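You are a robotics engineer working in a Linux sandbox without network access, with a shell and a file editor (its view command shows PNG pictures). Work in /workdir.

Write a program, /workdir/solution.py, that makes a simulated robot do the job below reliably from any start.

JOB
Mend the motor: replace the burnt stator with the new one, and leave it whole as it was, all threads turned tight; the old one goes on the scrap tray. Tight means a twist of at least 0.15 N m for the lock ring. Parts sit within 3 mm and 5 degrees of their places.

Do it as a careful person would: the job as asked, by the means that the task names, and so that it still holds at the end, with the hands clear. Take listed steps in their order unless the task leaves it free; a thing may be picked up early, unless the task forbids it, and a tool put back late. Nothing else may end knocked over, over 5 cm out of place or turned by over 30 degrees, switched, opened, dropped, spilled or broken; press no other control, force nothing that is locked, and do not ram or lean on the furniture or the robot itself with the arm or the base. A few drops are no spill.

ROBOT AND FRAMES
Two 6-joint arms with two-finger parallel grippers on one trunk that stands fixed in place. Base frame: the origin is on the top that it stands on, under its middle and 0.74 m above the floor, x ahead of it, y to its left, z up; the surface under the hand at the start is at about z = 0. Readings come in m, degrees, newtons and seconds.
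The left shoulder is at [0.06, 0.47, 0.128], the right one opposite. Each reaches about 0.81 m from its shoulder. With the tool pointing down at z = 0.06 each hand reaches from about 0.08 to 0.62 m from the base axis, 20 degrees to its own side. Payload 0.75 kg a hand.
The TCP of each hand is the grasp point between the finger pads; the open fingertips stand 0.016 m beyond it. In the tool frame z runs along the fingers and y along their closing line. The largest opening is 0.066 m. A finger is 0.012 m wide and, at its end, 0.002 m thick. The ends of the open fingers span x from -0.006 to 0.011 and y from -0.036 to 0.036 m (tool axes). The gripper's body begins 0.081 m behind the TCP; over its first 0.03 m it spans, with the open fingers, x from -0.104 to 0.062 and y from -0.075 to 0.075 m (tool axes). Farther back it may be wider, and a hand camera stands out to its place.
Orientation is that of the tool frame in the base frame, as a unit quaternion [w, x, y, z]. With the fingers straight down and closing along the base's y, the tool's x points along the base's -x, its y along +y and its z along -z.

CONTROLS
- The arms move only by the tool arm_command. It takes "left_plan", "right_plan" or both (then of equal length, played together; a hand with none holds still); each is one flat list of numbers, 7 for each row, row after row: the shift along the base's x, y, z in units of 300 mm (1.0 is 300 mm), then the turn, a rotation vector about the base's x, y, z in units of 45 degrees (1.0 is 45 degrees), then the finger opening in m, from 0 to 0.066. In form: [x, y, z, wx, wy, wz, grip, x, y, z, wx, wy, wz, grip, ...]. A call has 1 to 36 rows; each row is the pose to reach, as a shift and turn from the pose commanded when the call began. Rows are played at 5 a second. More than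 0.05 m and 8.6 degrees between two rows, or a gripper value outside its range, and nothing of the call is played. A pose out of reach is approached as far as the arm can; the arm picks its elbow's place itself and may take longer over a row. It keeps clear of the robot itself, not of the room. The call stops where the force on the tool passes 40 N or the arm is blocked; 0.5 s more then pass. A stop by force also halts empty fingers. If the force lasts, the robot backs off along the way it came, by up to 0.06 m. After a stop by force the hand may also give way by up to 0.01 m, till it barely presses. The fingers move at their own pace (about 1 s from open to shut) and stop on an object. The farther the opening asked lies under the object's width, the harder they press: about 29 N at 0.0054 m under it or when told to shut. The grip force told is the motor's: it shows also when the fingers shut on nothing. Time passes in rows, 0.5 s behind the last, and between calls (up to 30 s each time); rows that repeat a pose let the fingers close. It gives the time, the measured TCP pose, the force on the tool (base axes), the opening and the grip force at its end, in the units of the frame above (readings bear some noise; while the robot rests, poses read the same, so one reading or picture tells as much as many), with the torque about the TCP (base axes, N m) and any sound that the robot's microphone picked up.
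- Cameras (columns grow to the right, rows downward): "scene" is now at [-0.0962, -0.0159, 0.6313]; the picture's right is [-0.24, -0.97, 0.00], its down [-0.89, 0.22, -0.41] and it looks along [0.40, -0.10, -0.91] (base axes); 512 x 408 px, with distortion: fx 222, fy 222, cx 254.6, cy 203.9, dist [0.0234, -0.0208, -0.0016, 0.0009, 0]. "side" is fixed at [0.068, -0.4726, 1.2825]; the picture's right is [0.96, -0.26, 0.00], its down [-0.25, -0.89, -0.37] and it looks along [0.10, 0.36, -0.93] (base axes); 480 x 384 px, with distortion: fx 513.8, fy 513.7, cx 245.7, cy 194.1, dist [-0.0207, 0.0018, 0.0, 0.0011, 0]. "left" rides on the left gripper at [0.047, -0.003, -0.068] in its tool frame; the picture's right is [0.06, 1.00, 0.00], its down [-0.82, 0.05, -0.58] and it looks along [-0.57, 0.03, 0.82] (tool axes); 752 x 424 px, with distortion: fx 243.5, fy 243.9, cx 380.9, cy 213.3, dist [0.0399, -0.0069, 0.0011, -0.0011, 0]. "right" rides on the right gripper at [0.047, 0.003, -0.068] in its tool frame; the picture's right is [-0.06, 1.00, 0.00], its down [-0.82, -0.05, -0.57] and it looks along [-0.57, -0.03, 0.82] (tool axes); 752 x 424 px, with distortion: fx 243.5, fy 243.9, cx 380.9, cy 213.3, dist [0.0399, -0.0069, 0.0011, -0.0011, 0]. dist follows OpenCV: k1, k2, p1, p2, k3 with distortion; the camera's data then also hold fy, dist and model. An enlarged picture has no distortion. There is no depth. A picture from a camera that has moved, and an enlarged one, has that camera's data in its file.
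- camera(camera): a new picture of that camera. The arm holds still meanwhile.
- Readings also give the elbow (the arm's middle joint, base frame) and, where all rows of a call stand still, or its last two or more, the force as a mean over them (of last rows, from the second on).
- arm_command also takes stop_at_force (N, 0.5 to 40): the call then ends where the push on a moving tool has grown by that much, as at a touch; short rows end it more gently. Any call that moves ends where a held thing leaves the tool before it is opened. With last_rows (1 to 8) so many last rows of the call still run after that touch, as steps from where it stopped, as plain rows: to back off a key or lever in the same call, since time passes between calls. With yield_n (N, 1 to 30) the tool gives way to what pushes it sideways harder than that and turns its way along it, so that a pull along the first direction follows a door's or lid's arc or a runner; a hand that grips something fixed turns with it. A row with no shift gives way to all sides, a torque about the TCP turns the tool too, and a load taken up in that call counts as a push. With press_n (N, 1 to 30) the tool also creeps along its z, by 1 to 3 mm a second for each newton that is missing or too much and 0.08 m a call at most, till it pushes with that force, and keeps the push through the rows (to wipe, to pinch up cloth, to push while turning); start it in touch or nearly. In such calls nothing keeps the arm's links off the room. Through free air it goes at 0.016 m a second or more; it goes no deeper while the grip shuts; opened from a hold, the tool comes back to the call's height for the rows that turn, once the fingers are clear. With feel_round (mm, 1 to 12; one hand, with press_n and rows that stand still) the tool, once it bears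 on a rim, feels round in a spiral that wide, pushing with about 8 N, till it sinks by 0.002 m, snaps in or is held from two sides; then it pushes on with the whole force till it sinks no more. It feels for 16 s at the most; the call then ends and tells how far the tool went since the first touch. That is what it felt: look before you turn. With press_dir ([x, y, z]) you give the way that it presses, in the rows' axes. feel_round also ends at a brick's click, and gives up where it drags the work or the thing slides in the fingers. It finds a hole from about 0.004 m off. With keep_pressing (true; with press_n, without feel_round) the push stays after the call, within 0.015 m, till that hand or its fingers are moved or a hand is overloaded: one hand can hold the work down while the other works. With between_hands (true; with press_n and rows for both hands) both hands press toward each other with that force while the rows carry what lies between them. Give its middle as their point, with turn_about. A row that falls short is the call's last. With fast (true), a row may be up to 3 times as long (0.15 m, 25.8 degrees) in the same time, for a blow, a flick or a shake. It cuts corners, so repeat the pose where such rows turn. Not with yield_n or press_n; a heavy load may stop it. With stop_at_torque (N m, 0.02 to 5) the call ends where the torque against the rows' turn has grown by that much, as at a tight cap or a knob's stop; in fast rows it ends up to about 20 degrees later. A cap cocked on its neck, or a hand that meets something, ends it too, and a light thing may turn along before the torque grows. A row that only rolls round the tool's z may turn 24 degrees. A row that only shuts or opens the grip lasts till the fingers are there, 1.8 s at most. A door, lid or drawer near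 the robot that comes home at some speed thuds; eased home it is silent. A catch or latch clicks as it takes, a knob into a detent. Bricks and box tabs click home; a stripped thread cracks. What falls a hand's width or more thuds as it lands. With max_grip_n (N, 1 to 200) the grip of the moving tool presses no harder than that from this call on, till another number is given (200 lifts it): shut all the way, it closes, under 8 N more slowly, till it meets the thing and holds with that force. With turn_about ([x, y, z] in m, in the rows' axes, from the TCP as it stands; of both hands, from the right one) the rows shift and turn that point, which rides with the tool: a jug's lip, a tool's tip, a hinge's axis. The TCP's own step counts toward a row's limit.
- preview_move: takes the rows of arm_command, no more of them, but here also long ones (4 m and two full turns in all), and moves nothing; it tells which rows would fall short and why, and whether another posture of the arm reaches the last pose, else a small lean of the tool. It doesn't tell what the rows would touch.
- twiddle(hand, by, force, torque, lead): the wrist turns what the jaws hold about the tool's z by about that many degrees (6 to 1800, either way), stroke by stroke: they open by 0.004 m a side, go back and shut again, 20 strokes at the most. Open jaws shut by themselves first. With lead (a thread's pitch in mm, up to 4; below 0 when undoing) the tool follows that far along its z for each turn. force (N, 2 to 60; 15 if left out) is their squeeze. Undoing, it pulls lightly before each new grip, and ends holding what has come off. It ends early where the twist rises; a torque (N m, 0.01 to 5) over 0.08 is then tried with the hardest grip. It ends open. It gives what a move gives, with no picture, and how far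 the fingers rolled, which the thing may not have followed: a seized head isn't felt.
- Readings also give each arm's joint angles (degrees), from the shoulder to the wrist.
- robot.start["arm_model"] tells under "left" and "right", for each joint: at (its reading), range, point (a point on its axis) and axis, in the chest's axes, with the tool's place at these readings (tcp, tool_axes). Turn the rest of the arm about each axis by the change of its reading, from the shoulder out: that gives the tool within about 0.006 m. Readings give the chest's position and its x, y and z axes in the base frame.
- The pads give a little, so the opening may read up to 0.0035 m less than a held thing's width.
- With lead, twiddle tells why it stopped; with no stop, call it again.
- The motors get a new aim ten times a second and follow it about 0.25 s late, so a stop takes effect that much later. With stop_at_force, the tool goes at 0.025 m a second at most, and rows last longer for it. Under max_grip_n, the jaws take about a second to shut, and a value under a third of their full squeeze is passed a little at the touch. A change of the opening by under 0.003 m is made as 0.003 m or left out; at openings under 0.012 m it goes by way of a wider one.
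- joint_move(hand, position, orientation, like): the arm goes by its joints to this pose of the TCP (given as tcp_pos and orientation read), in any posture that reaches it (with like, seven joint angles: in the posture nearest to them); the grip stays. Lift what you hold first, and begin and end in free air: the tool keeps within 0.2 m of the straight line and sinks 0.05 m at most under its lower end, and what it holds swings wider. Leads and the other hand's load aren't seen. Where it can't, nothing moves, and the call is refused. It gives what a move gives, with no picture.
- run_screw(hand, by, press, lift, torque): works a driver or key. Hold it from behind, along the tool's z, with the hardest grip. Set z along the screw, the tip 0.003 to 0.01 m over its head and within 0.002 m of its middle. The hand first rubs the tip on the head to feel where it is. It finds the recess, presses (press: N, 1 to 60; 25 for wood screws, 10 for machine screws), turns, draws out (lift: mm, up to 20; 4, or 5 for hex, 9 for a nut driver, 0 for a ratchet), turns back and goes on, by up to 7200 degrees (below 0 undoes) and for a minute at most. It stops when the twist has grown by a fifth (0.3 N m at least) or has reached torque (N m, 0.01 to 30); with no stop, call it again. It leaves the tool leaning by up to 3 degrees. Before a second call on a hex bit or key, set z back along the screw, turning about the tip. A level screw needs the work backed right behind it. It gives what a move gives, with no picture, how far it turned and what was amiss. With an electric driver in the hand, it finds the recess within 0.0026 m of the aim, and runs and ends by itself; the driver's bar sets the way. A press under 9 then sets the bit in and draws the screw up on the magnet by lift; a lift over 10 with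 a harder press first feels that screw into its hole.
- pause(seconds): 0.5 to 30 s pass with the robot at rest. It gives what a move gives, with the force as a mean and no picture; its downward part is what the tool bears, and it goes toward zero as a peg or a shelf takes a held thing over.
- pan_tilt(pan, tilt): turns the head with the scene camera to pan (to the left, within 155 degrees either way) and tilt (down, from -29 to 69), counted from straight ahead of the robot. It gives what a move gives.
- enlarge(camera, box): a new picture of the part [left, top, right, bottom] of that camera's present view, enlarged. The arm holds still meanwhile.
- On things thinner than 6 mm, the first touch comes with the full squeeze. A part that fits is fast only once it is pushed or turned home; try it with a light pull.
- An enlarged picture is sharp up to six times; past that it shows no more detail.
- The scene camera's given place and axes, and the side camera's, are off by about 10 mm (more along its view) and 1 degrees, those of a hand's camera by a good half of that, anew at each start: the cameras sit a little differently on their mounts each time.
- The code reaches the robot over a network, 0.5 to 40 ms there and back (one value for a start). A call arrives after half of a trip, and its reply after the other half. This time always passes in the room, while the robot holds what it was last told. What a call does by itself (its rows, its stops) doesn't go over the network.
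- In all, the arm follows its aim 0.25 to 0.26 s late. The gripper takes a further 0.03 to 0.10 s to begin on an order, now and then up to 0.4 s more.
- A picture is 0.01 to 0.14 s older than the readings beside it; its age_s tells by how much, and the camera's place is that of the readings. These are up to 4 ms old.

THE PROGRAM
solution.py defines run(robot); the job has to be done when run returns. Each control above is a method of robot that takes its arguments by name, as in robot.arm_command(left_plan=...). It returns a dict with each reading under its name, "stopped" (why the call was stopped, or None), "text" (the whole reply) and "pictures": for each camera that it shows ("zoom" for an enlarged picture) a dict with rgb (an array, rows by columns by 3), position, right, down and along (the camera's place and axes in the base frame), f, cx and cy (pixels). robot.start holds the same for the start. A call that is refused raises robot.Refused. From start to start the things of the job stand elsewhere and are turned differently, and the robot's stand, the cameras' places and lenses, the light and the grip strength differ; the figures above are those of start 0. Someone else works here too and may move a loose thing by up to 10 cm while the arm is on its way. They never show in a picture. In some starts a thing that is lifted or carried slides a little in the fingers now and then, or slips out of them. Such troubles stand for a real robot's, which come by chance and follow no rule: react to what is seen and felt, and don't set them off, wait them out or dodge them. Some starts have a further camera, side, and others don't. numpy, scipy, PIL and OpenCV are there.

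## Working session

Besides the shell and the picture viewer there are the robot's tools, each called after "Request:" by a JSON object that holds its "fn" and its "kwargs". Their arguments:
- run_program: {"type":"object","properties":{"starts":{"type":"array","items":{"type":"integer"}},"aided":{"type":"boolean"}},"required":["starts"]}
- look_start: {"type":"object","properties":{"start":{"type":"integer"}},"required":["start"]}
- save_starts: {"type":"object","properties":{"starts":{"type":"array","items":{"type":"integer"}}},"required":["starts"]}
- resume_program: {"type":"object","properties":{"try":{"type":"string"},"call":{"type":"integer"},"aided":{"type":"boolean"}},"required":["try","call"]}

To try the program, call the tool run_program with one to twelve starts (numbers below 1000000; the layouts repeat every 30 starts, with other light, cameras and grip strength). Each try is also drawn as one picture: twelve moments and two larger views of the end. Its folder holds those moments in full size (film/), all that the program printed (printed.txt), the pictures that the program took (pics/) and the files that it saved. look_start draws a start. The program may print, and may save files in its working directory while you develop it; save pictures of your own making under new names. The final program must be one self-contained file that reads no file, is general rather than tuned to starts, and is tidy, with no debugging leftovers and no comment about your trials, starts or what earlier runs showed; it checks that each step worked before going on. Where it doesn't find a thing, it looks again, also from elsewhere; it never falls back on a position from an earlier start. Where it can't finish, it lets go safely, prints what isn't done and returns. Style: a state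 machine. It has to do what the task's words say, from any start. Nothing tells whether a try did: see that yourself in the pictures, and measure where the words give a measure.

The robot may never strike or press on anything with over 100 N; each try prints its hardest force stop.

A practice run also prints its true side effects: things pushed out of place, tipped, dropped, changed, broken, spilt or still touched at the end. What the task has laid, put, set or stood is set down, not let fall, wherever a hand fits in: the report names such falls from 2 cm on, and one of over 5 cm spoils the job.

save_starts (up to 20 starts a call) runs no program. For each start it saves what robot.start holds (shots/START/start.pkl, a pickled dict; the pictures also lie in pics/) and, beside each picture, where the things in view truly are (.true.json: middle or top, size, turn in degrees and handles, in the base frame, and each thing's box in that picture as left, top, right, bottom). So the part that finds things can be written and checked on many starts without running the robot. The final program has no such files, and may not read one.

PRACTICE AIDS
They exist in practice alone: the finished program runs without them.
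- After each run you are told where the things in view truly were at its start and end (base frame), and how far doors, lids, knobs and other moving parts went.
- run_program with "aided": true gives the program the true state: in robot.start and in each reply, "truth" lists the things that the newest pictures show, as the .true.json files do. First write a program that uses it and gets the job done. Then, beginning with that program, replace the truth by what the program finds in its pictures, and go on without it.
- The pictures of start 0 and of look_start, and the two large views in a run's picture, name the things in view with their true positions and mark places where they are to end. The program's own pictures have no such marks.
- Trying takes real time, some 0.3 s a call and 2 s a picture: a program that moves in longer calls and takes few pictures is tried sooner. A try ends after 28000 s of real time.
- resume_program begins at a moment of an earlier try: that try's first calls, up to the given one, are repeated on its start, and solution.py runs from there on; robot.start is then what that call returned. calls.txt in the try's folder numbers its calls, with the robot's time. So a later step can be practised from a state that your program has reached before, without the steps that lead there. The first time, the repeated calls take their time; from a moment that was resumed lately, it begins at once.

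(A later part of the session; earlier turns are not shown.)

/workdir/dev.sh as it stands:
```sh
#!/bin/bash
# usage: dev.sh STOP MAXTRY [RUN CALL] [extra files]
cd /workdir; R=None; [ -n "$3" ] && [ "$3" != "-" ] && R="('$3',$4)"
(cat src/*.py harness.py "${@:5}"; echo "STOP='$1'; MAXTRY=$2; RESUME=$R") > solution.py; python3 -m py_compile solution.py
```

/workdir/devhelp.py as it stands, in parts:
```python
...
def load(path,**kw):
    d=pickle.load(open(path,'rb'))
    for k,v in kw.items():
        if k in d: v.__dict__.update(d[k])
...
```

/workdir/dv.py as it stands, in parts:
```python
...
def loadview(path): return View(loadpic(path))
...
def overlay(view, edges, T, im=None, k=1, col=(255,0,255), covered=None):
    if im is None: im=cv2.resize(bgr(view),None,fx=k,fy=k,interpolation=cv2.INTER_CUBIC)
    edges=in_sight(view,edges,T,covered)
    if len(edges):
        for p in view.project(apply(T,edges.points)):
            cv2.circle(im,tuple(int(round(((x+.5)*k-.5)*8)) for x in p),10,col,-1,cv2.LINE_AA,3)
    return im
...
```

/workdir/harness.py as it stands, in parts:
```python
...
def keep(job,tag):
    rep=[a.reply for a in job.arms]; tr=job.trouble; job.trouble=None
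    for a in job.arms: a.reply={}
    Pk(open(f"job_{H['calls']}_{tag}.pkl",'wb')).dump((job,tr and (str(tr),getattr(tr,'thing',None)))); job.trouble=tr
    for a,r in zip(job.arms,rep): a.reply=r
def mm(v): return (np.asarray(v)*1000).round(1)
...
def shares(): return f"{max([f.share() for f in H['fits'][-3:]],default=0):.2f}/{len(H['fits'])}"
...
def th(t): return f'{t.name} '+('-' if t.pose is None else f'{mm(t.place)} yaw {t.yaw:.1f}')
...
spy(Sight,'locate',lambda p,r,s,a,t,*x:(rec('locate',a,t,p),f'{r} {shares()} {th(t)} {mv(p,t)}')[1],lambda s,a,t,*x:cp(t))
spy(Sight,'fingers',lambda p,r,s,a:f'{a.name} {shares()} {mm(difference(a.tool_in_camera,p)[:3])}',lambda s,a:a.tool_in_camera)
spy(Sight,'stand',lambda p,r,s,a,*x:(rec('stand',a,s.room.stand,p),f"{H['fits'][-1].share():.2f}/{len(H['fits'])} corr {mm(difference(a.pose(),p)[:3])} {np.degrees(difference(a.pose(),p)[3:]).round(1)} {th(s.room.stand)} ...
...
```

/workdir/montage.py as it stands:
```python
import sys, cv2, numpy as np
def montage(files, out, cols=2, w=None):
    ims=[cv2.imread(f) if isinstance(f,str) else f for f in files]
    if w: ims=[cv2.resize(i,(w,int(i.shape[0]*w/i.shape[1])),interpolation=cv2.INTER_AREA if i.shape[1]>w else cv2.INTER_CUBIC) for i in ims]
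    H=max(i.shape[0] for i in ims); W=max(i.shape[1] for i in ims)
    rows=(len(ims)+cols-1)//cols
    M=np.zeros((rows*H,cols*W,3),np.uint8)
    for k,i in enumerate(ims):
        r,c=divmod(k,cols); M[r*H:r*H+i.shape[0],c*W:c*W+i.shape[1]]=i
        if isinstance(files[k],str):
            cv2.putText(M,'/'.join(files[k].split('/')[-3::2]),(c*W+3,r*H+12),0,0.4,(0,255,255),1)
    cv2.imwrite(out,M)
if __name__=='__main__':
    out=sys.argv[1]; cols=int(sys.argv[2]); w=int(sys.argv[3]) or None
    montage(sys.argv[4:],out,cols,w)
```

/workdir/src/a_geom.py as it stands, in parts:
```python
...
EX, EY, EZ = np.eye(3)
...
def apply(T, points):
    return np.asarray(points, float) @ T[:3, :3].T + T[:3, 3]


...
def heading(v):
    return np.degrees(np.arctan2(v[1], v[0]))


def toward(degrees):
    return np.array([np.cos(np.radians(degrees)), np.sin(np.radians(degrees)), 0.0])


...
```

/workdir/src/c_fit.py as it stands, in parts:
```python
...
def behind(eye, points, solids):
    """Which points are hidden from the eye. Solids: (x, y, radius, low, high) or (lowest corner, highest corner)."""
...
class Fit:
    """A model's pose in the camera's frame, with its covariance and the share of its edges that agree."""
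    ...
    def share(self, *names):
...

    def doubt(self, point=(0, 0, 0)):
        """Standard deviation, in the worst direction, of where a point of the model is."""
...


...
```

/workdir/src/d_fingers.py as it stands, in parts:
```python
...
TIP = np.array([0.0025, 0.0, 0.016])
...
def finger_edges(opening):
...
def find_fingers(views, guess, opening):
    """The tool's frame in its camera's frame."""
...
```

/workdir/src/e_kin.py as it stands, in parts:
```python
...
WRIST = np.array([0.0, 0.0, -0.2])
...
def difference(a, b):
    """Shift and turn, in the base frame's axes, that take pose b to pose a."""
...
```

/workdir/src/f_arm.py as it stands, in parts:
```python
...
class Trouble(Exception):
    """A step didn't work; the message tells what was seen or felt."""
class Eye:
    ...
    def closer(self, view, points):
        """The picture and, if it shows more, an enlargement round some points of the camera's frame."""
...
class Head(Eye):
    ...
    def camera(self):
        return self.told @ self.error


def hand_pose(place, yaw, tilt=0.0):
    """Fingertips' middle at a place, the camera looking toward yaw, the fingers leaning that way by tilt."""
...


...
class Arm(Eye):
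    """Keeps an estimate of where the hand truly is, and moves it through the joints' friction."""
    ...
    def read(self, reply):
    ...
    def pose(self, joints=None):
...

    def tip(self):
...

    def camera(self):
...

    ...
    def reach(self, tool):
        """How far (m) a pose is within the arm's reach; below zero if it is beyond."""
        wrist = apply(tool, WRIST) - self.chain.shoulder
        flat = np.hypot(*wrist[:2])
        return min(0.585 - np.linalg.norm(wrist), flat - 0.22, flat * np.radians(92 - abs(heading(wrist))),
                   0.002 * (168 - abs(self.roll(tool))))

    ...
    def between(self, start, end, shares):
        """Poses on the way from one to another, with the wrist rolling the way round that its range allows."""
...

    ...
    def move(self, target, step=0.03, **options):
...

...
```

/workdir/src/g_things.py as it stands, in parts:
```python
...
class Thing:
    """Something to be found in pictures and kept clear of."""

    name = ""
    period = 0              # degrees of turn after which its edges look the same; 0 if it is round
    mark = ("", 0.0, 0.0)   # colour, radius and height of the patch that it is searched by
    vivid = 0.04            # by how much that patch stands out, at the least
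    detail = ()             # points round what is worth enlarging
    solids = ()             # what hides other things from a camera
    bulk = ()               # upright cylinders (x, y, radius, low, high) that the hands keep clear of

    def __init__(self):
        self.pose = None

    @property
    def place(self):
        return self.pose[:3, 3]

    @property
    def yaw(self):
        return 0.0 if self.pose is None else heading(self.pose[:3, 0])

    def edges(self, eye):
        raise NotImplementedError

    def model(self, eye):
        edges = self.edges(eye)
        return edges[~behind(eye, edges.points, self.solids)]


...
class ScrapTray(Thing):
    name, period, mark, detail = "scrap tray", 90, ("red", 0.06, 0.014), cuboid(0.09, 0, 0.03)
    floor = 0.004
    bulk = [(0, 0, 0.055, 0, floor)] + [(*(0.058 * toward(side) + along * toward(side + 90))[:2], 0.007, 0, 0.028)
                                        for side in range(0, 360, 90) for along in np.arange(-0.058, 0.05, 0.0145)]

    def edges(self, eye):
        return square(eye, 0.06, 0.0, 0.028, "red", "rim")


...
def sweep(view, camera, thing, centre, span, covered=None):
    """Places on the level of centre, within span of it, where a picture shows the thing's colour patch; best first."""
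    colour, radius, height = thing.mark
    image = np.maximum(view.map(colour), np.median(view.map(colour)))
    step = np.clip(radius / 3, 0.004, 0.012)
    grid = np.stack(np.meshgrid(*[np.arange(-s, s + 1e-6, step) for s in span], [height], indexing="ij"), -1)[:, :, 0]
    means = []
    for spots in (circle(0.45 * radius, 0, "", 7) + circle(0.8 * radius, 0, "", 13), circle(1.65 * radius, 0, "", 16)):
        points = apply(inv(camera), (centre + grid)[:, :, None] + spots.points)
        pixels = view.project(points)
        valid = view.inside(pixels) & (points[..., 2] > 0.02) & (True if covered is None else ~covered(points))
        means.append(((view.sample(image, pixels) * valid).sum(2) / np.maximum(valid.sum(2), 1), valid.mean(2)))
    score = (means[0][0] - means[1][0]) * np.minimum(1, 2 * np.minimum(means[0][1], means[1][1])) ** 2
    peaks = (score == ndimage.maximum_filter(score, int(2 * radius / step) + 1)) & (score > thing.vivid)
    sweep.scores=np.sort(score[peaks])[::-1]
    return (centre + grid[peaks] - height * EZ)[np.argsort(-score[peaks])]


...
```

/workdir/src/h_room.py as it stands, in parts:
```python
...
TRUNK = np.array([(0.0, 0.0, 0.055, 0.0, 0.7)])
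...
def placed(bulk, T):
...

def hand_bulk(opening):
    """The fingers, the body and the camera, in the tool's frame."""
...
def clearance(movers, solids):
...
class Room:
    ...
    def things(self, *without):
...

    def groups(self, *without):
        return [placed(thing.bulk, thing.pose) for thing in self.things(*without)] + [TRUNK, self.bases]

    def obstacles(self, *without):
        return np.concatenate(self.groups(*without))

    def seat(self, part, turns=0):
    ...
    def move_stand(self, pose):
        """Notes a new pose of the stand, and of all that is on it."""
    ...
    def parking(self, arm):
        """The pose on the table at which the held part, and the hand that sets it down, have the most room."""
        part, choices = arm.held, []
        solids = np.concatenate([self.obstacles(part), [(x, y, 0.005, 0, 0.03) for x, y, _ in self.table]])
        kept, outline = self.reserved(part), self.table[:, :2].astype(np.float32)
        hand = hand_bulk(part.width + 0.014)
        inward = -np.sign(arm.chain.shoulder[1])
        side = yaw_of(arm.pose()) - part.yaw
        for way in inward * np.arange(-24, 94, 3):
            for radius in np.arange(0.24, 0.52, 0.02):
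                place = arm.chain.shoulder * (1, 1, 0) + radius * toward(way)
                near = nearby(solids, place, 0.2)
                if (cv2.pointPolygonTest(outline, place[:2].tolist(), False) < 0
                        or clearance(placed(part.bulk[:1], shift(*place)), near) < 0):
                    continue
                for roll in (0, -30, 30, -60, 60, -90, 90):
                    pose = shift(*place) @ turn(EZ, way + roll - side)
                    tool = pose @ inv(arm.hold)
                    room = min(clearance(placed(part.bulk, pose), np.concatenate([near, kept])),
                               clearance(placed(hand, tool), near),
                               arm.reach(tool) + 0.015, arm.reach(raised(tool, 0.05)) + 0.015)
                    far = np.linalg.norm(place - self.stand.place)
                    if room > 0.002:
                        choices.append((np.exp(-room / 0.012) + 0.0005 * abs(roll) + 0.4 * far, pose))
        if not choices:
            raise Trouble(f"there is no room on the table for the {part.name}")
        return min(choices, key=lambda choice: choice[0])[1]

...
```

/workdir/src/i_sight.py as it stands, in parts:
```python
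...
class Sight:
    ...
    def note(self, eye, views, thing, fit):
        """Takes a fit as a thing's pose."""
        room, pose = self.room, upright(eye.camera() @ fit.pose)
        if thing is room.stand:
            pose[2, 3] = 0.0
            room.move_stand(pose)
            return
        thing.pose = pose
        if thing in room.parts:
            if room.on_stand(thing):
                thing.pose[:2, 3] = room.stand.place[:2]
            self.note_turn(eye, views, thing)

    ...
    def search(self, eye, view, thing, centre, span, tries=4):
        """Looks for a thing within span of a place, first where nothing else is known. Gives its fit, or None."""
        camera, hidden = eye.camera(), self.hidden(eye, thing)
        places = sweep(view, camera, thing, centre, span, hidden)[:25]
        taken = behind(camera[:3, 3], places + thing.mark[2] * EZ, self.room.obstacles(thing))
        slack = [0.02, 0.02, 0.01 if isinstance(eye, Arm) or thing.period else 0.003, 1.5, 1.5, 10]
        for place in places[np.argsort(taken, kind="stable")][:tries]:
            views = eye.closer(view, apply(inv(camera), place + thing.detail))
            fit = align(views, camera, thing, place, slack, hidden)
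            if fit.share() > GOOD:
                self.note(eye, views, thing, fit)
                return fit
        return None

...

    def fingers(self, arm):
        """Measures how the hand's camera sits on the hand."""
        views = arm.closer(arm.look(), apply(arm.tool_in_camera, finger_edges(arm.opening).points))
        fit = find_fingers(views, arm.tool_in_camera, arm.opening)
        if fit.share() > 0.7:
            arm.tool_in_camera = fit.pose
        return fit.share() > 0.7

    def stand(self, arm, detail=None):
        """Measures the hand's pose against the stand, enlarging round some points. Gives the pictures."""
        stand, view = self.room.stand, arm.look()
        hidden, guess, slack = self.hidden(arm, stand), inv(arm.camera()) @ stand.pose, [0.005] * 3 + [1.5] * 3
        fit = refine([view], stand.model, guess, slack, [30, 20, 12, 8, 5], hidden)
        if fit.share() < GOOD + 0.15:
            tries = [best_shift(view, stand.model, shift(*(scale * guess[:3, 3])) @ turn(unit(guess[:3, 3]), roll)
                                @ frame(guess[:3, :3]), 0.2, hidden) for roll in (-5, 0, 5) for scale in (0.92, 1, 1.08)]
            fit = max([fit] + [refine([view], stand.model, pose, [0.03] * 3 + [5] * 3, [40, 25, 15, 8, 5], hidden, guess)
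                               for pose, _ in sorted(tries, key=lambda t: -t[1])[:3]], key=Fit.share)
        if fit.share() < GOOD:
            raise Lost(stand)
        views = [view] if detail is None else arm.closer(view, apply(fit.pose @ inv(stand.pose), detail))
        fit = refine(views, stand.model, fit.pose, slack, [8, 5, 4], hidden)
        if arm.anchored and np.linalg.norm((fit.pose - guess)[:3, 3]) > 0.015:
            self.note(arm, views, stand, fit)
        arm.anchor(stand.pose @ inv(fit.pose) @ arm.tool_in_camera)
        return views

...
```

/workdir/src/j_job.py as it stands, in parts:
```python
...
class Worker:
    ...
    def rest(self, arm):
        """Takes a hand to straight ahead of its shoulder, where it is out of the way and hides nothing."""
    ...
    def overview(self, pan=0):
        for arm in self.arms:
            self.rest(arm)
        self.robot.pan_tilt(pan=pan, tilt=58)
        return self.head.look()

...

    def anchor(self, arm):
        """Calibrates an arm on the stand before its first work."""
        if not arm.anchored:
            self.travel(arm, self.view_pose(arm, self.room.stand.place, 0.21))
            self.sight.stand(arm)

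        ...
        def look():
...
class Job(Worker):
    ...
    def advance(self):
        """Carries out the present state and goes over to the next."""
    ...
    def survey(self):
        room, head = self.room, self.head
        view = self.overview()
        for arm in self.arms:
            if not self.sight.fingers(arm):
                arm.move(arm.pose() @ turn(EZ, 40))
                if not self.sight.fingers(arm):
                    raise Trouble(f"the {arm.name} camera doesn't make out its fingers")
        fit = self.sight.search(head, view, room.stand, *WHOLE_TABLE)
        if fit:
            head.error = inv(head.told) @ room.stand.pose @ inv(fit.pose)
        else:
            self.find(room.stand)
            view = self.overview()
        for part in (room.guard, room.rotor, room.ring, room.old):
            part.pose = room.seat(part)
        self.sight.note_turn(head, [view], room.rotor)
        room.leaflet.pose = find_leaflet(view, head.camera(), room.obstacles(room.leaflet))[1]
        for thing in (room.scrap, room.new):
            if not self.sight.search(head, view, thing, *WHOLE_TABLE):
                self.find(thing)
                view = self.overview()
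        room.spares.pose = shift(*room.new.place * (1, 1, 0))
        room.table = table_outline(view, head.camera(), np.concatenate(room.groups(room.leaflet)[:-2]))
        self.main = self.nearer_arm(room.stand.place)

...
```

```bash
cd /workdir && python3 - <<'E'
s=open('src/g_things.py').read()
s=s.replace("    sweep.scores=np.sort(score[peaks])[::-1]\n","")
s=s.replace('''    vivid = 0.04            # by''','''    vivid = 0.06            # by''')
s=s.replace('''    floor = 0.004
    bulk = [(0, 0, 0.055, 0, floor)] + [(*(0.058''','''    vivid, floor = 0.5, 0.004
    bulk = [(0, 0, 0.055, 0, floor)] + [(*(0.058''')
open('src/g_things.py','w').write(s)
s=open('src/i_sight.py').read()
s=s.replace('''        taken = behind(camera[:3, 3], places + thing.mark[2] * EZ, self.room.obstacles(thing))''','''        taken = behind(camera[:3, 3], places + thing.mark[2] * EZ, self.room.obstacles(thing, robot=False))''')
s=s.replace('''        if thing is room.stand:
            pose[2, 3] = 0.0
            room.move_stand(pose)
            return
        thing.pose = pose
''','''        pose[2, 3] *= thing in room.parts
        if thing is room.stand:
            room.move_stand(pose)
        thing.pose = pose
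''')
open('src/i_sight.py','w').write(s)
s=open('src/h_room.py').read()
s=s.replace('''    def groups(self, *without):
        return [placed(thing.bulk, thing.pose) for thing in self.things(*without)] + [TRUNK, self.bases]

    def obstacles(self, *without):
        return np.concatenate(self.groups(*without))
''','''    def groups(self, *without, robot=True):
        return [placed(thing.bulk, thing.pose) for thing in self.things(*without)] + [TRUNK, self.bases] * robot

    def obstacles(self, *without, robot=True):
        return np.concatenate([np.zeros((0, 5))] + self.groups(*without, robot=robot))
''')
open('src/h_room.py','w').write(s)
s=open('src/j_job.py').read()
s=s.replace("np.concatenate(room.groups(room.leaflet)[:-2])","room.obstacles(room.leaflet, robot=False)")
open('src/j_job.py','w').write(s)
E
cat > e.py <<'E'
def custom(job):
    a=job.right; job.overview(); R=job.robot
    org=a.chain.pose(a.aim); out=[]
    for z in (0.02,0.13,0.22):
      for way in (0,-30,-60,-90):
        for roll,tilt in ((0,0),(-90,0),(90,0),(0,20),(160,0)):
            rs=np.arange(0.25,0.05,-0.0075); P=[]
            for r in rs:
                p=r*toward(way)+z*EZ; P.append(hand_pose(p,heading(p-a.chain.shoulder)+roll,tilt))
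            pre=a.between(org,P[0],np.arange(1,7)/7); rows=[]
            for T in pre+P:
                m=difference(T,org); rows+=[*(m[:3]/.3),*(np.degrees(m[3:])/45),.066]
            try: t=R.r.preview_move(right_plan=[float(x) for x in rows])['text']
            except Exception as e: t=repr(e)
            out.append((z,way,roll,tilt,P,t))
    pickle.dump(out,open('prev.pkl','wb'))
    print(out[0][-1]); print(out[7][-1])
E
./dev.sh END 3 - - e.py
```

```text
(no output)
```

Request:
{"fn": "run_program", "kwargs": {"starts": [1], "aided": true}}

```text
start 1: the program ran to its end; ended at 10 s after 64 calls; force stops 0; side effects: none; picture: runs/028_start1/film.png
truly, at the start (base frame, m): thrust stand middle [0.255, -0.013, 0.043], turned -128.0 degrees; new stator middle [0.308, 0.231, 0.012], turned -76.0 degrees; lock ring middle [0.255, -0.013, 0.08], turned -128.0 degrees; propeller rotor middle [0.255, -0.013, 0.087], turned -128.0 degrees; wire guard middle [0.255, -0.013, 0.085], turned -128.0 degrees; burnt stator middle [0.255, -0.013, 0.069], turned -128.0 degrees; scrap tray top [0.297, -0.264, 0.004], turned -81.0 degrees; scrap tray middle [0.297, -0.264, 0.014], turned -81.0 degrees; spares tray middle [0.308, 0.231, 0.007], turned -76.0 degrees; motor leaflet middle [0.544, 0.068, 0.133], turned -86.0 degrees
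truly, at the end (base frame, m): thrust stand middle [0.255, -0.013, 0.043], turned -128.0 degrees; new stator middle [0.308, 0.231, 0.012], turned -76.0 degrees; lock ring middle [0.255, -0.013, 0.08], turned -128.0 degrees; propeller rotor middle [0.255, -0.013, 0.087], turned -128.0 degrees; wire guard middle [0.255, -0.013, 0.085], turned -128.0 degrees; burnt stator middle [0.255, -0.013, 0.069], turned -128.0 degrees; scrap tray top [0.297, -0.264, 0.004], turned -81.0 degrees; scrap tray middle [0.297, -0.264, 0.014], turned -81.0 degrees; spares tray middle [0.308, 0.231, 0.007], turned -76.0 degrees
  [1] fly: miss [ 0.5 -0.8 -1.6] l tip=[369.5 471.  266.2] roll=-1 lean=[-1.1  0.3] F=[ 6.2 -0.5  3.3] w=0.0659
  [2] fly: miss [-0.4  0.1 -2.5] r tip=[ 370.8 -469.9  252.5] roll=0 lean=[0.9 0.2] F=[6.5 0.7 2.5] w=0.0659
right hand would fall short: row 19, 20, 21, 22, 23, 24, 25, 26, 27, 28, 29, 30, 31, 32, 33 (row 19: the arm would meet the robot's body; short by 0.008 m and 1.0 degrees; no clear posture reaches the last pose from here)
right hand would fall short: row 18, 19, 20, 21, 22, 23, 24, 25, 26, 27, 28, 29, 30, 31, 32, 33 (row 18: the arm would meet the robot's body; short by 0.006 m and 1.0 degrees; no clear posture reaches the last pose from here)
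```

```bash
cd /workdir && cat > t_x.py <<'E'
from dv import *
import re
st=pickle.load(open('shots/1/start.pkl','rb'))
class R: start=st
a=Arm(R,'right')
for z,way,roll,tilt,P,t in pickle.load(open('runs/028_start1/prev.pkl','rb')):
    m=re.search(r'\(row (\d+): ([^;]*)',t)
    if not m: print(z,way,roll,tilt,t[:80]); continue
    k=int(m[1])-7; p=P[max(k,0)]
    print(z,way,roll,tilt,'k',k,'r tip %.3f wrist %.3f'%(np.hypot(*apply(p,TIP)[:2]),np.hypot(*apply(p,WRIST)[:2])),'reach %.3f clear %.3f'%(a.reach(p),clearance(placed(hand_bulk(.066),p),TRUNK)),m[2])
E
python3 t_x.py
```

```text
0.02 0 0 0 k 12 r tip 0.160 wrist 0.161 reach 0.090 clear 0.025 the arm would meet the robot's body
0.02 0 -90 0 k 11 r tip 0.167 wrist 0.170 reach 0.091 clear 0.040 the arm would meet the robot's body
0.02 0 90 0 k 11 r tip 0.167 wrist 0.165 reach 0.091 clear 0.001 the arm would meet the robot's body
0.02 0 0 20 k 12 r tip 0.160 wrist 0.161 reach 0.100 clear 0.025 the arm would meet the robot's body
0.02 0 160 0 k -1 r tip 0.250 wrist 0.248 reach 0.016 clear 0.069 joint 6 at its end (1 is at the shoulder)
0.02 -30 0 0 k 11 r tip 0.167 wrist 0.167 reach 0.100 clear 0.028 the arm would meet the robot's body
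0.02 -30 -90 0 k 11 r tip 0.167 wrist 0.170 reach 0.102 clear 0.040 the arm would meet the robot's body
0.02 -30 90 0 k 11 r tip 0.167 wrist 0.165 reach 0.097 clear -0.004 the arm would meet the robot's body
0.02 -30 0 20 k 12 r tip 0.160 wrist 0.195 reach 0.076 clear 0.020 the arm would meet the robot's body
0.02 -30 160 0 k -1 r tip 0.250 wrist 0.249 reach 0.016 clear 0.111 joint 6 at its end (1 is at the shoulder)
0.02 -60 0 0 k 2 r tip 0.235 wrist 0.233 reach 0.055 clear 0.050 the arm would meet the robot's body
0.02 -60 -90 0 k 1 r tip 0.242 wrist 0.244 reach 0.047 clear 0.090 the arm would meet the robot's body
0.02 -60 90 0 k 2 r tip 0.235 wrist 0.233 reach 0.052 clear 0.055 the arm would meet the robot's body
0.02 -60 0 20 k 3 r tip 0.227 wrist 0.285 reach -0.014 clear 0.071 the arm would meet the robot's body
0.02 -60 160 0 k -1 r tip 0.250 wrist 0.251 reach 0.016 clear 0.101 joint 6 at its end (1 is at the shoulder)
0.02 -90 0 0 k -1 r tip 0.250 wrist 0.248 reach -0.054 clear 0.078 the arm would meet the robot's body
0.02 -90 -90 0 k -1 r tip 0.250 wrist 0.249 reach -0.051 clear 0.110 the arm would meet the robot's body
0.02 -90 90 0 k -1 r tip 0.250 wrist 0.251 reach -0.056 clear 0.109 the arm would meet the robot's body
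0.02 -90 0 20 k -1 r tip 0.250 wrist 0.320 reach -0.064 clear 0.117 the arm would meet the robot's body
0.02 -90 160 0 k -2 r tip 0.250 wrist 0.252 reach -0.053 clear 0.125 joint 6 at its end (1 is at the shoulder)
0.13 0 0 0 k 12 r tip 0.160 wrist 0.161 reach 0.055 clear 0.025 the arm would meet the robot's body
0.13 0 -90 0 k 11 r tip 0.167 wrist 0.170 reach 0.056 clear 0.040 the arm would meet the robot's body
0.13 0 90 0 k 11 r tip 0.167 wrist 0.165 reach 0.056 clear 0.001 the arm would meet the robot's body
0.13 0 0 20 k 12 r tip 0.160 wrist 0.161 reach 0.100 clear 0.025 the arm would meet the robot's body
0.13 0 160 0 k -1 r tip 0.250 wrist 0.248 reach 0.016 clear 0.069 joint 6 at its end (1 is at the shoulder)
0.13 -30 0 0 k 11 r tip 0.167 wrist 0.167 reach 0.100 clear 0.028 the arm would meet the robot's body
0.13 -30 -90 0 k 11 r tip 0.167 wrist 0.170 reach 0.102 clear 0.040 the arm would meet the robot's body
0.13 -30 90 0 k 11 r tip 0.167 wrist 0.165 reach 0.097 clear -0.004 the arm would meet the robot's body
0.13 -30 0 20 k 12 r tip 0.160 wrist 0.195 reach 0.076 clear 0.020 the arm would meet the robot's body
0.13 -30 160 0 k -1 r tip 0.250 wrist 0.249 reach 0.016 clear 0.111 joint 6 at its end (1 is at the shoulder)
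0.13 -60 0 0 k 2 r tip 0.235 wrist 0.233 reach 0.055 clear 0.050 the arm would meet the robot's body
0.13 -60 -90 0 k 1 r tip 0.242 wrist 0.244 reach 0.047 clear 0.090 the arm would meet the robot's body
0.13 -60 90 0 k 2 r tip 0.235 wrist 0.233 reach 0.052 clear 0.055 the arm would meet the robot's body
0.13 -60 0 20 k 2 r tip 0.235 wrist 0.292 reach -0.019 clear 0.079 the arm would meet the robot's body
0.13 -60 160 0 k -1 r tip 0.250 wrist 0.251 reach 0.016 clear 0.101 joint 6 at its end (1 is at the shoulder)
0.13 -90 0 0 k -1 r tip 0.250 wrist 0.248 reach -0.054 clear 0.078 the arm would meet the robot's body
0.13 -90 -90 0 k -1 r tip 0.250 wrist 0.249 reach -0.051 clear 0.110 the arm would meet the robot's body
0.13 -90 90 0 k -1 r tip 0.250 wrist 0.251 reach -0.056 clear 0.109 the arm would meet the robot's body
0.13 -90 0 20 k -1 r tip 0.250 wrist 0.320 reach -0.064 clear 0.117 the arm would meet the robot's body
0.13 -90 160 0 k -2 r tip 0.250 wrist 0.252 reach -0.053 clear 0.125 joint 6 at its end (1 is at the shoulder)
0.22 0 0 0 k 12 r tip 0.160 wrist 0.161 reach 0.012 clear 0.025 the arm would meet the robot's body
0.22 0 -90 0 k 11 r tip 0.167 wrist 0.170 reach 0.013 clear 0.040 the arm would meet the robot's body
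0.22 0 90 0 k 11 r tip 0.167 wrist 0.165 reach 0.013 clear 0.001 the arm would meet the robot's body
0.22 0 0 20 k 12 r tip 0.160 wrist 0.161 reach 0.081 clear 0.025 the arm would meet the robot's body
0.22 0 160 0 k -1 r tip 0.250 wrist 0.248 reach -0.006 clear 0.069 joint 6 at its end (1 is at the shoulder)
0.22 -30 0 0 k 11 r tip 0.167 wrist 0.167 reach 0.082 clear 0.028 the arm would meet the robot's body
0.22 -30 -90 0 k 11 r tip 0.167 wrist 0.170 reach 0.084 clear 0.040 the arm would meet the robot's body
0.22 -30 90 0 k 11 r tip 0.167 wrist 0.165 reach 0.084 clear -0.004 the arm would meet the robot's body
0.22 -30 0 20 k 12 r tip 0.160 wrist 0.195 reach 0.076 clear 0.020 the arm would meet the robot's body
0.22 -30 160 0 k -1 r tip 0.250 wrist 0.249 reach 0.016 clear 0.111 joint 6 at its end (1 is at the shoulder)
0.22 -60 0 0 k 2 r tip 0.235 wrist 0.233 reach 0.055 clear 0.050 the arm would meet the robot's body
0.22 -60 -90 0 k 1 r tip 0.242 wrist 0.244 reach 0.047 clear 0.090 the arm would meet the robot's body
0.22 -60 90 0 k 2 r tip 0.235 wrist 0.233 reach 0.052 clear 0.055 the arm would meet the robot's body
0.22 -60 0 20 k 2 r tip 0.235 wrist 0.292 reach -0.019 clear 0.079 the arm would meet the robot's body
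0.22 -60 160 0 k -1 r tip 0.250 wrist 0.251 reach 0.016 clear 0.101 joint 6 at its end (1 is at the shoulder)
0.22 -90 0 0 k -1 r tip 0.250 wrist 0.248 reach -0.054 clear 0.078 the arm would meet the robot's body
0.22 -90 -90 0 k -1 r tip 0.250 wrist 0.249 reach -0.051 clear 0.110 the arm would meet the robot's body
0.22 -90 90 0 k -1 r tip 0.250 wrist 0.251 reach -0.056 clear 0.109 the arm would meet the robot's body
0.22 -90 0 20 k -1 r tip 0.250 wrist 0.320 reach -0.064 clear 0.117 the arm would meet the robot's body
0.22 -90 160 0 k -2 r tip 0.250 wrist 0.252 reach -0.053 clear 0.125 joint 6 at its end (1 is at the shoulder)
```

```bash
cd /workdir && sed -i 's/flat \* np.radians(92 - abs(heading(wrist)))/flat * np.radians(77 - abs(heading(wrist)))/' src/f_arm.py && sed -i 's/np.arange(-24, 94, 3)/np.arange(-24, 76, 3)/' src/h_room.py && cat t_room.py
```

```text
from dv import *
import time
class R: pass
def truth(i): return {t['name']:t for t in json.load(open(f'shots/{i}/pics/000_scene.true.json'))['things'] if 'centre' in t}
def P(t,z=0): return shift(t['centre'][0],t['centre'][1],z)@turn(EZ,t['yaw'])
def leaf(t):
    L=P(t); out=[]
    for z in np.arange(.005,.265,.02):
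        for x in np.arange(-.205,.21,.01):
            p=apply(L,[x,-.097+z*.51,0]); out.append((p[0],p[1],.005,0,z))
    return np.array(out)
def px(p): return (int((.65-p[1])*300),int((.75-p[0])*300))
def draw(im,S,col):
    for x,y,r,lo,hi in S: cv2.circle(im,px((x,y)),max(1,int(r*300)),col,1)
ims=[]
for i in [int(a) for a in sys.argv[1:]] or range(20):
    r=R(); r.start=pickle.load(open(f'shots/{i}/start.pkl','rb')); T=truth(i); room=Room(); t0=time.time()
    room.stand.pose=P(T['thrust stand']); room.scrap.pose=P(T['scrap tray']); room.spares.pose=P(T['spares tray']); room.new.pose=P(T['new stator'],.004)
    for p in room.parts[:4]: p.pose=room.seat(p)
    v=View(r.start['pictures']['scene']); LF=leaf(T['motor leaflet'])
    l,rr=Arm(r,'left'),Arm(r,'right'); f=align([v],v.pose,room.stand,room.stand.place,[.02,.02,.01,1,1,5]); cam=room.stand.pose@inv(f.pose); room.map_clutter(v,cam,[l.chain.shoulder,rr.chain.shoulder]); a=l if room.stand.place[1]>0 else rr
    im=np.full((260,390,3),255,np.uint8); draw(im,room.clutter[room.clutter[:,4]<.031],(200,200,0)); draw(im,LF[:42],(0,0,0)); out=f'{i:2d} {a.name[0]}'
    def put(a,T): a.joints=a.solve(a.line(a.pose(),T))[-1]; a.carry()
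    for p in room.parts[:3]:
        side,tilt=room.best_grasp(a,p,False); G=grasp(p,p.pose,side,tilt); put(a,G); a.held,a.hold,a.opening=p,inv(a.pose())@p.pose,p.width
        try: pose=room.parking(a)
        except Trouble as e: out+=' NOROOM'; break
        put(a,raised(G,.02)); W=room.way(a,raised(pose@inv(a.hold),.03))
        cl=min(clearance(np.r_[placed(p.bulk,w@a.hold),placed(hand_bulk(p.width),w)],LF) for w in W)
        out+=f' | {p.name[:5]} t{tilt} roll{a.roll(G):4.0f} z{max(w[2,3] for w in W)-.016:.2f} reach{min(a.reach(w) for w in W)*1000:3.0f} leaf{cl*1000:4.0f} room{clearance(placed(p.bulk,pose),room.obstacles(p))*1000:3.0f}'
        cv2.polylines(im,[np.array([px(w[:3,3]) for w in W])],False,(255,0,255)); put(a,pose@inv(a.hold)); a.held=None; p.pose=pose
    for t in room.things(): draw(im,placed(t.bulk,t.pose),(0,0,255) if t in room.parts else (255,0,0))
    for arm,p,m in ((rr,room.old,False),(l,room.new,True)):
        side,tilt=room.best_grasp(arm,p,m); G=grasp(p,p.pose,side,tilt); out+=f' | {p.name[:3]} t{tilt} roll{arm.roll(G):4.0f} r{arm.reach(G)*1000:3.0f}'
        if m: out+=f' r{arm.reach(raised(room.best_seat(arm,p,inv(G)@p.pose)[1]@inv(p.pose)@G,.045))*1000:3.0f}'
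    print(out,f'{time.time()-t0:.0f}s'); cv2.putText(im,str(i),(5,15),0,.5,(0,0,0)); ims.append(im)
while len(ims)%4: ims.append(im*0)
cv2.imwrite('v/a.png',np.vstack([np.hstack(ims[k:k+4]) for k in range(0,len(ims),4)]))
```

```bash
cd /workdir && cat > t_x.py <<'E'
from dv import *
ims=[]
for n,files in ((1,('006_left','007_zoom')),(10,('006_left','007_zoom'))):
    st=pickle.load(open(f'shots/{n}/start.pkl','rb'))
    class R: start=st
    a=Arm(R,'left'); vs=[loadview(f'runs/027_start{n}/pics/{f}.png') for f in files]
    f=find_fingers(vs,a.tool_in_camera,.0659); print(f.share(),difference(f.pose,a.tool_in_camera),f.doubt(TIP))
    for v in vs:
        im=overlay(v,finger_edges(.0659),a.tool_in_camera,col=(0,255,0)); ims.append(overlay(v,finger_edges(.0659),f.pose,im))
montage(ims,'v/a.png',2,752)
E
python3 t_x.py
```

```text
0.7083333333333334 [ 0.0024 -0.002  -0.0008  0.0046 -0.0004 -0.0011] 0.00025746324108747966
1.0 [-0.0021  0.0043  0.0216 -0.0032 -0.0052  0.0016] 9.674244935973705e-05
```

View /workdir/v/a.png

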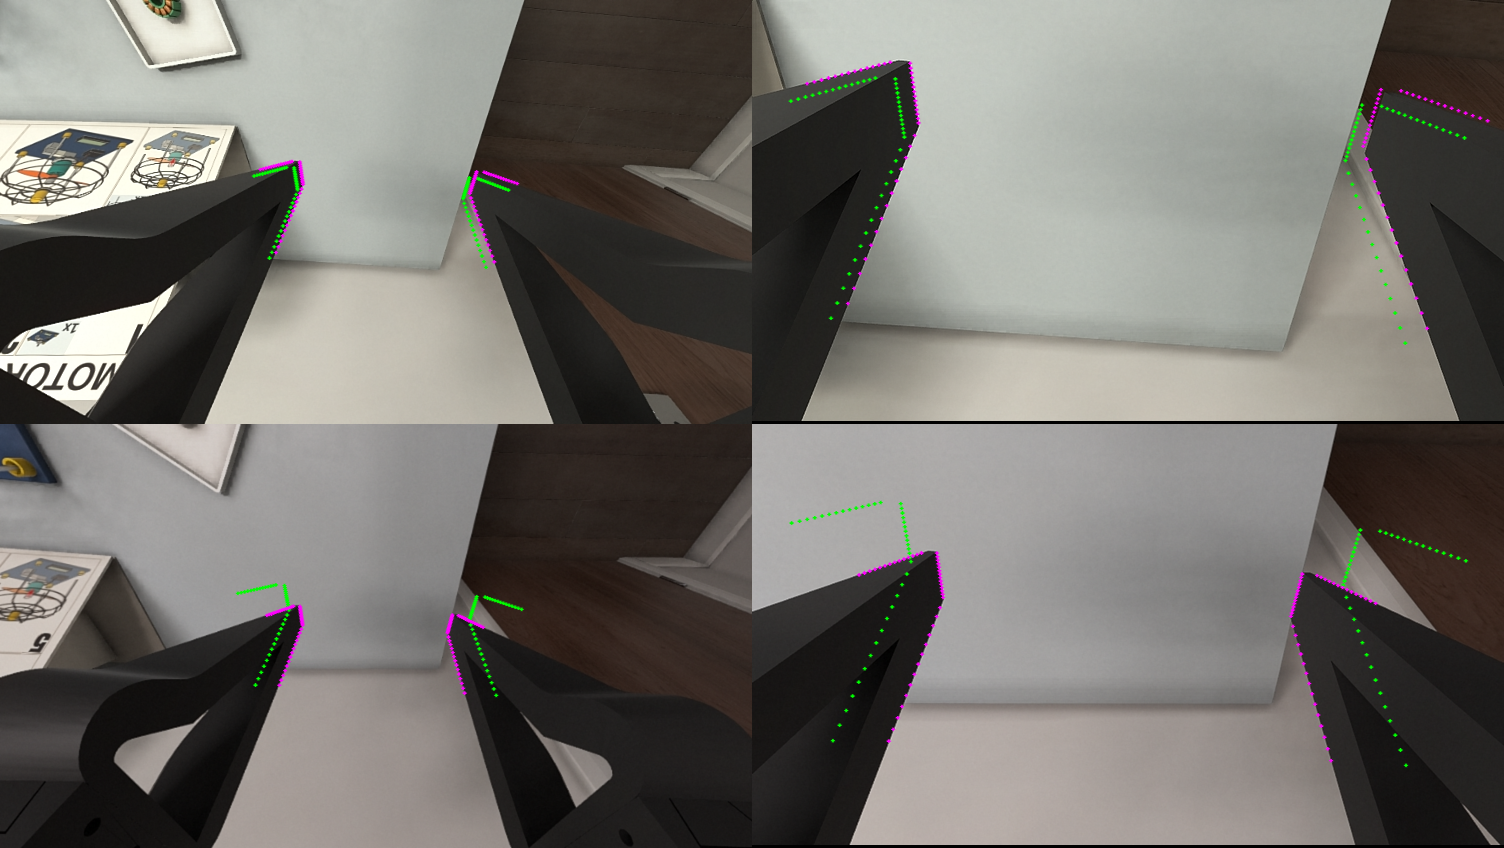

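```bash
cd /workdir && python3 - <<'E'
s=open('src/i_sight.py').read()
old=s[s.index('    def fingers(self'):s.index('    def stand(self')]
new='''    def fingers(self, arm):
        """Fits the fingers in the hand's camera, which tells how that sits on the hand."""
        views = arm.closer(arm.look(), apply(arm.tool_in_camera, finger_edges(arm.opening).points))
        return find_fingers(views, arm.tool_in_camera, arm.opening)

'''
open('src/i_sight.py','w').write(s.replace(old,new))
s=open('src/j_job.py').read()
old=s[s.index('        view = self.overview()\n        for arm in self.arms:\n            if not self.sight.fingers'):s.index('        fit = self.sight.search(head, view, room.stand')]
new='''        for arm in self.arms:
            self.calibrate(arm)
        view = self.overview()
'''
s=s.replace(old,new)
s=s.replace('''    def anchor(self, arm):
        """Calibrates''','''    def calibrate(self, arm):
        """Measures how a hand's camera sits, turning the hand till the fingers stand out against the table."""
        self.rest(arm)
        self.busy.add(arm)
        fits, place = [], arm.tip()
        for yaw in (60, 100, 20):
            arm.move(hand_pose(place, -np.sign(place[1]) * yaw))
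            fits.append(self.sight.fingers(arm))
            if fits[-1].share() > 0.9:
                break
        best = max(fits, key=Fit.share)
        if best.share() < 0.7:
            raise Trouble(f"the {arm.name} camera doesn't make out its fingers")
        arm.tool_in_camera = best.pose

    def anchor(self, arm):
        """Calibrates''')
open('src/j_job.py','w').write(s)
s=open('harness.py').read()
s=s.replace("f'{a.name} {shares()} {mm(difference(a.tool_in_camera,p)[:3])}'","f'{a.name} {r.share():.2f} {mm(difference(r.pose,p)[:3])}'")
open('harness.py','w').write(s)
E
cat > e.py <<'E'
def custom(job):
    job.advance(); keep(job,job.state.name)
    for t in job.room.things(): print('  believed',th(t))
    print('cpu',time.process_time())
E
./dev.sh END 3 - - e.py
```

```text
(no output)
```

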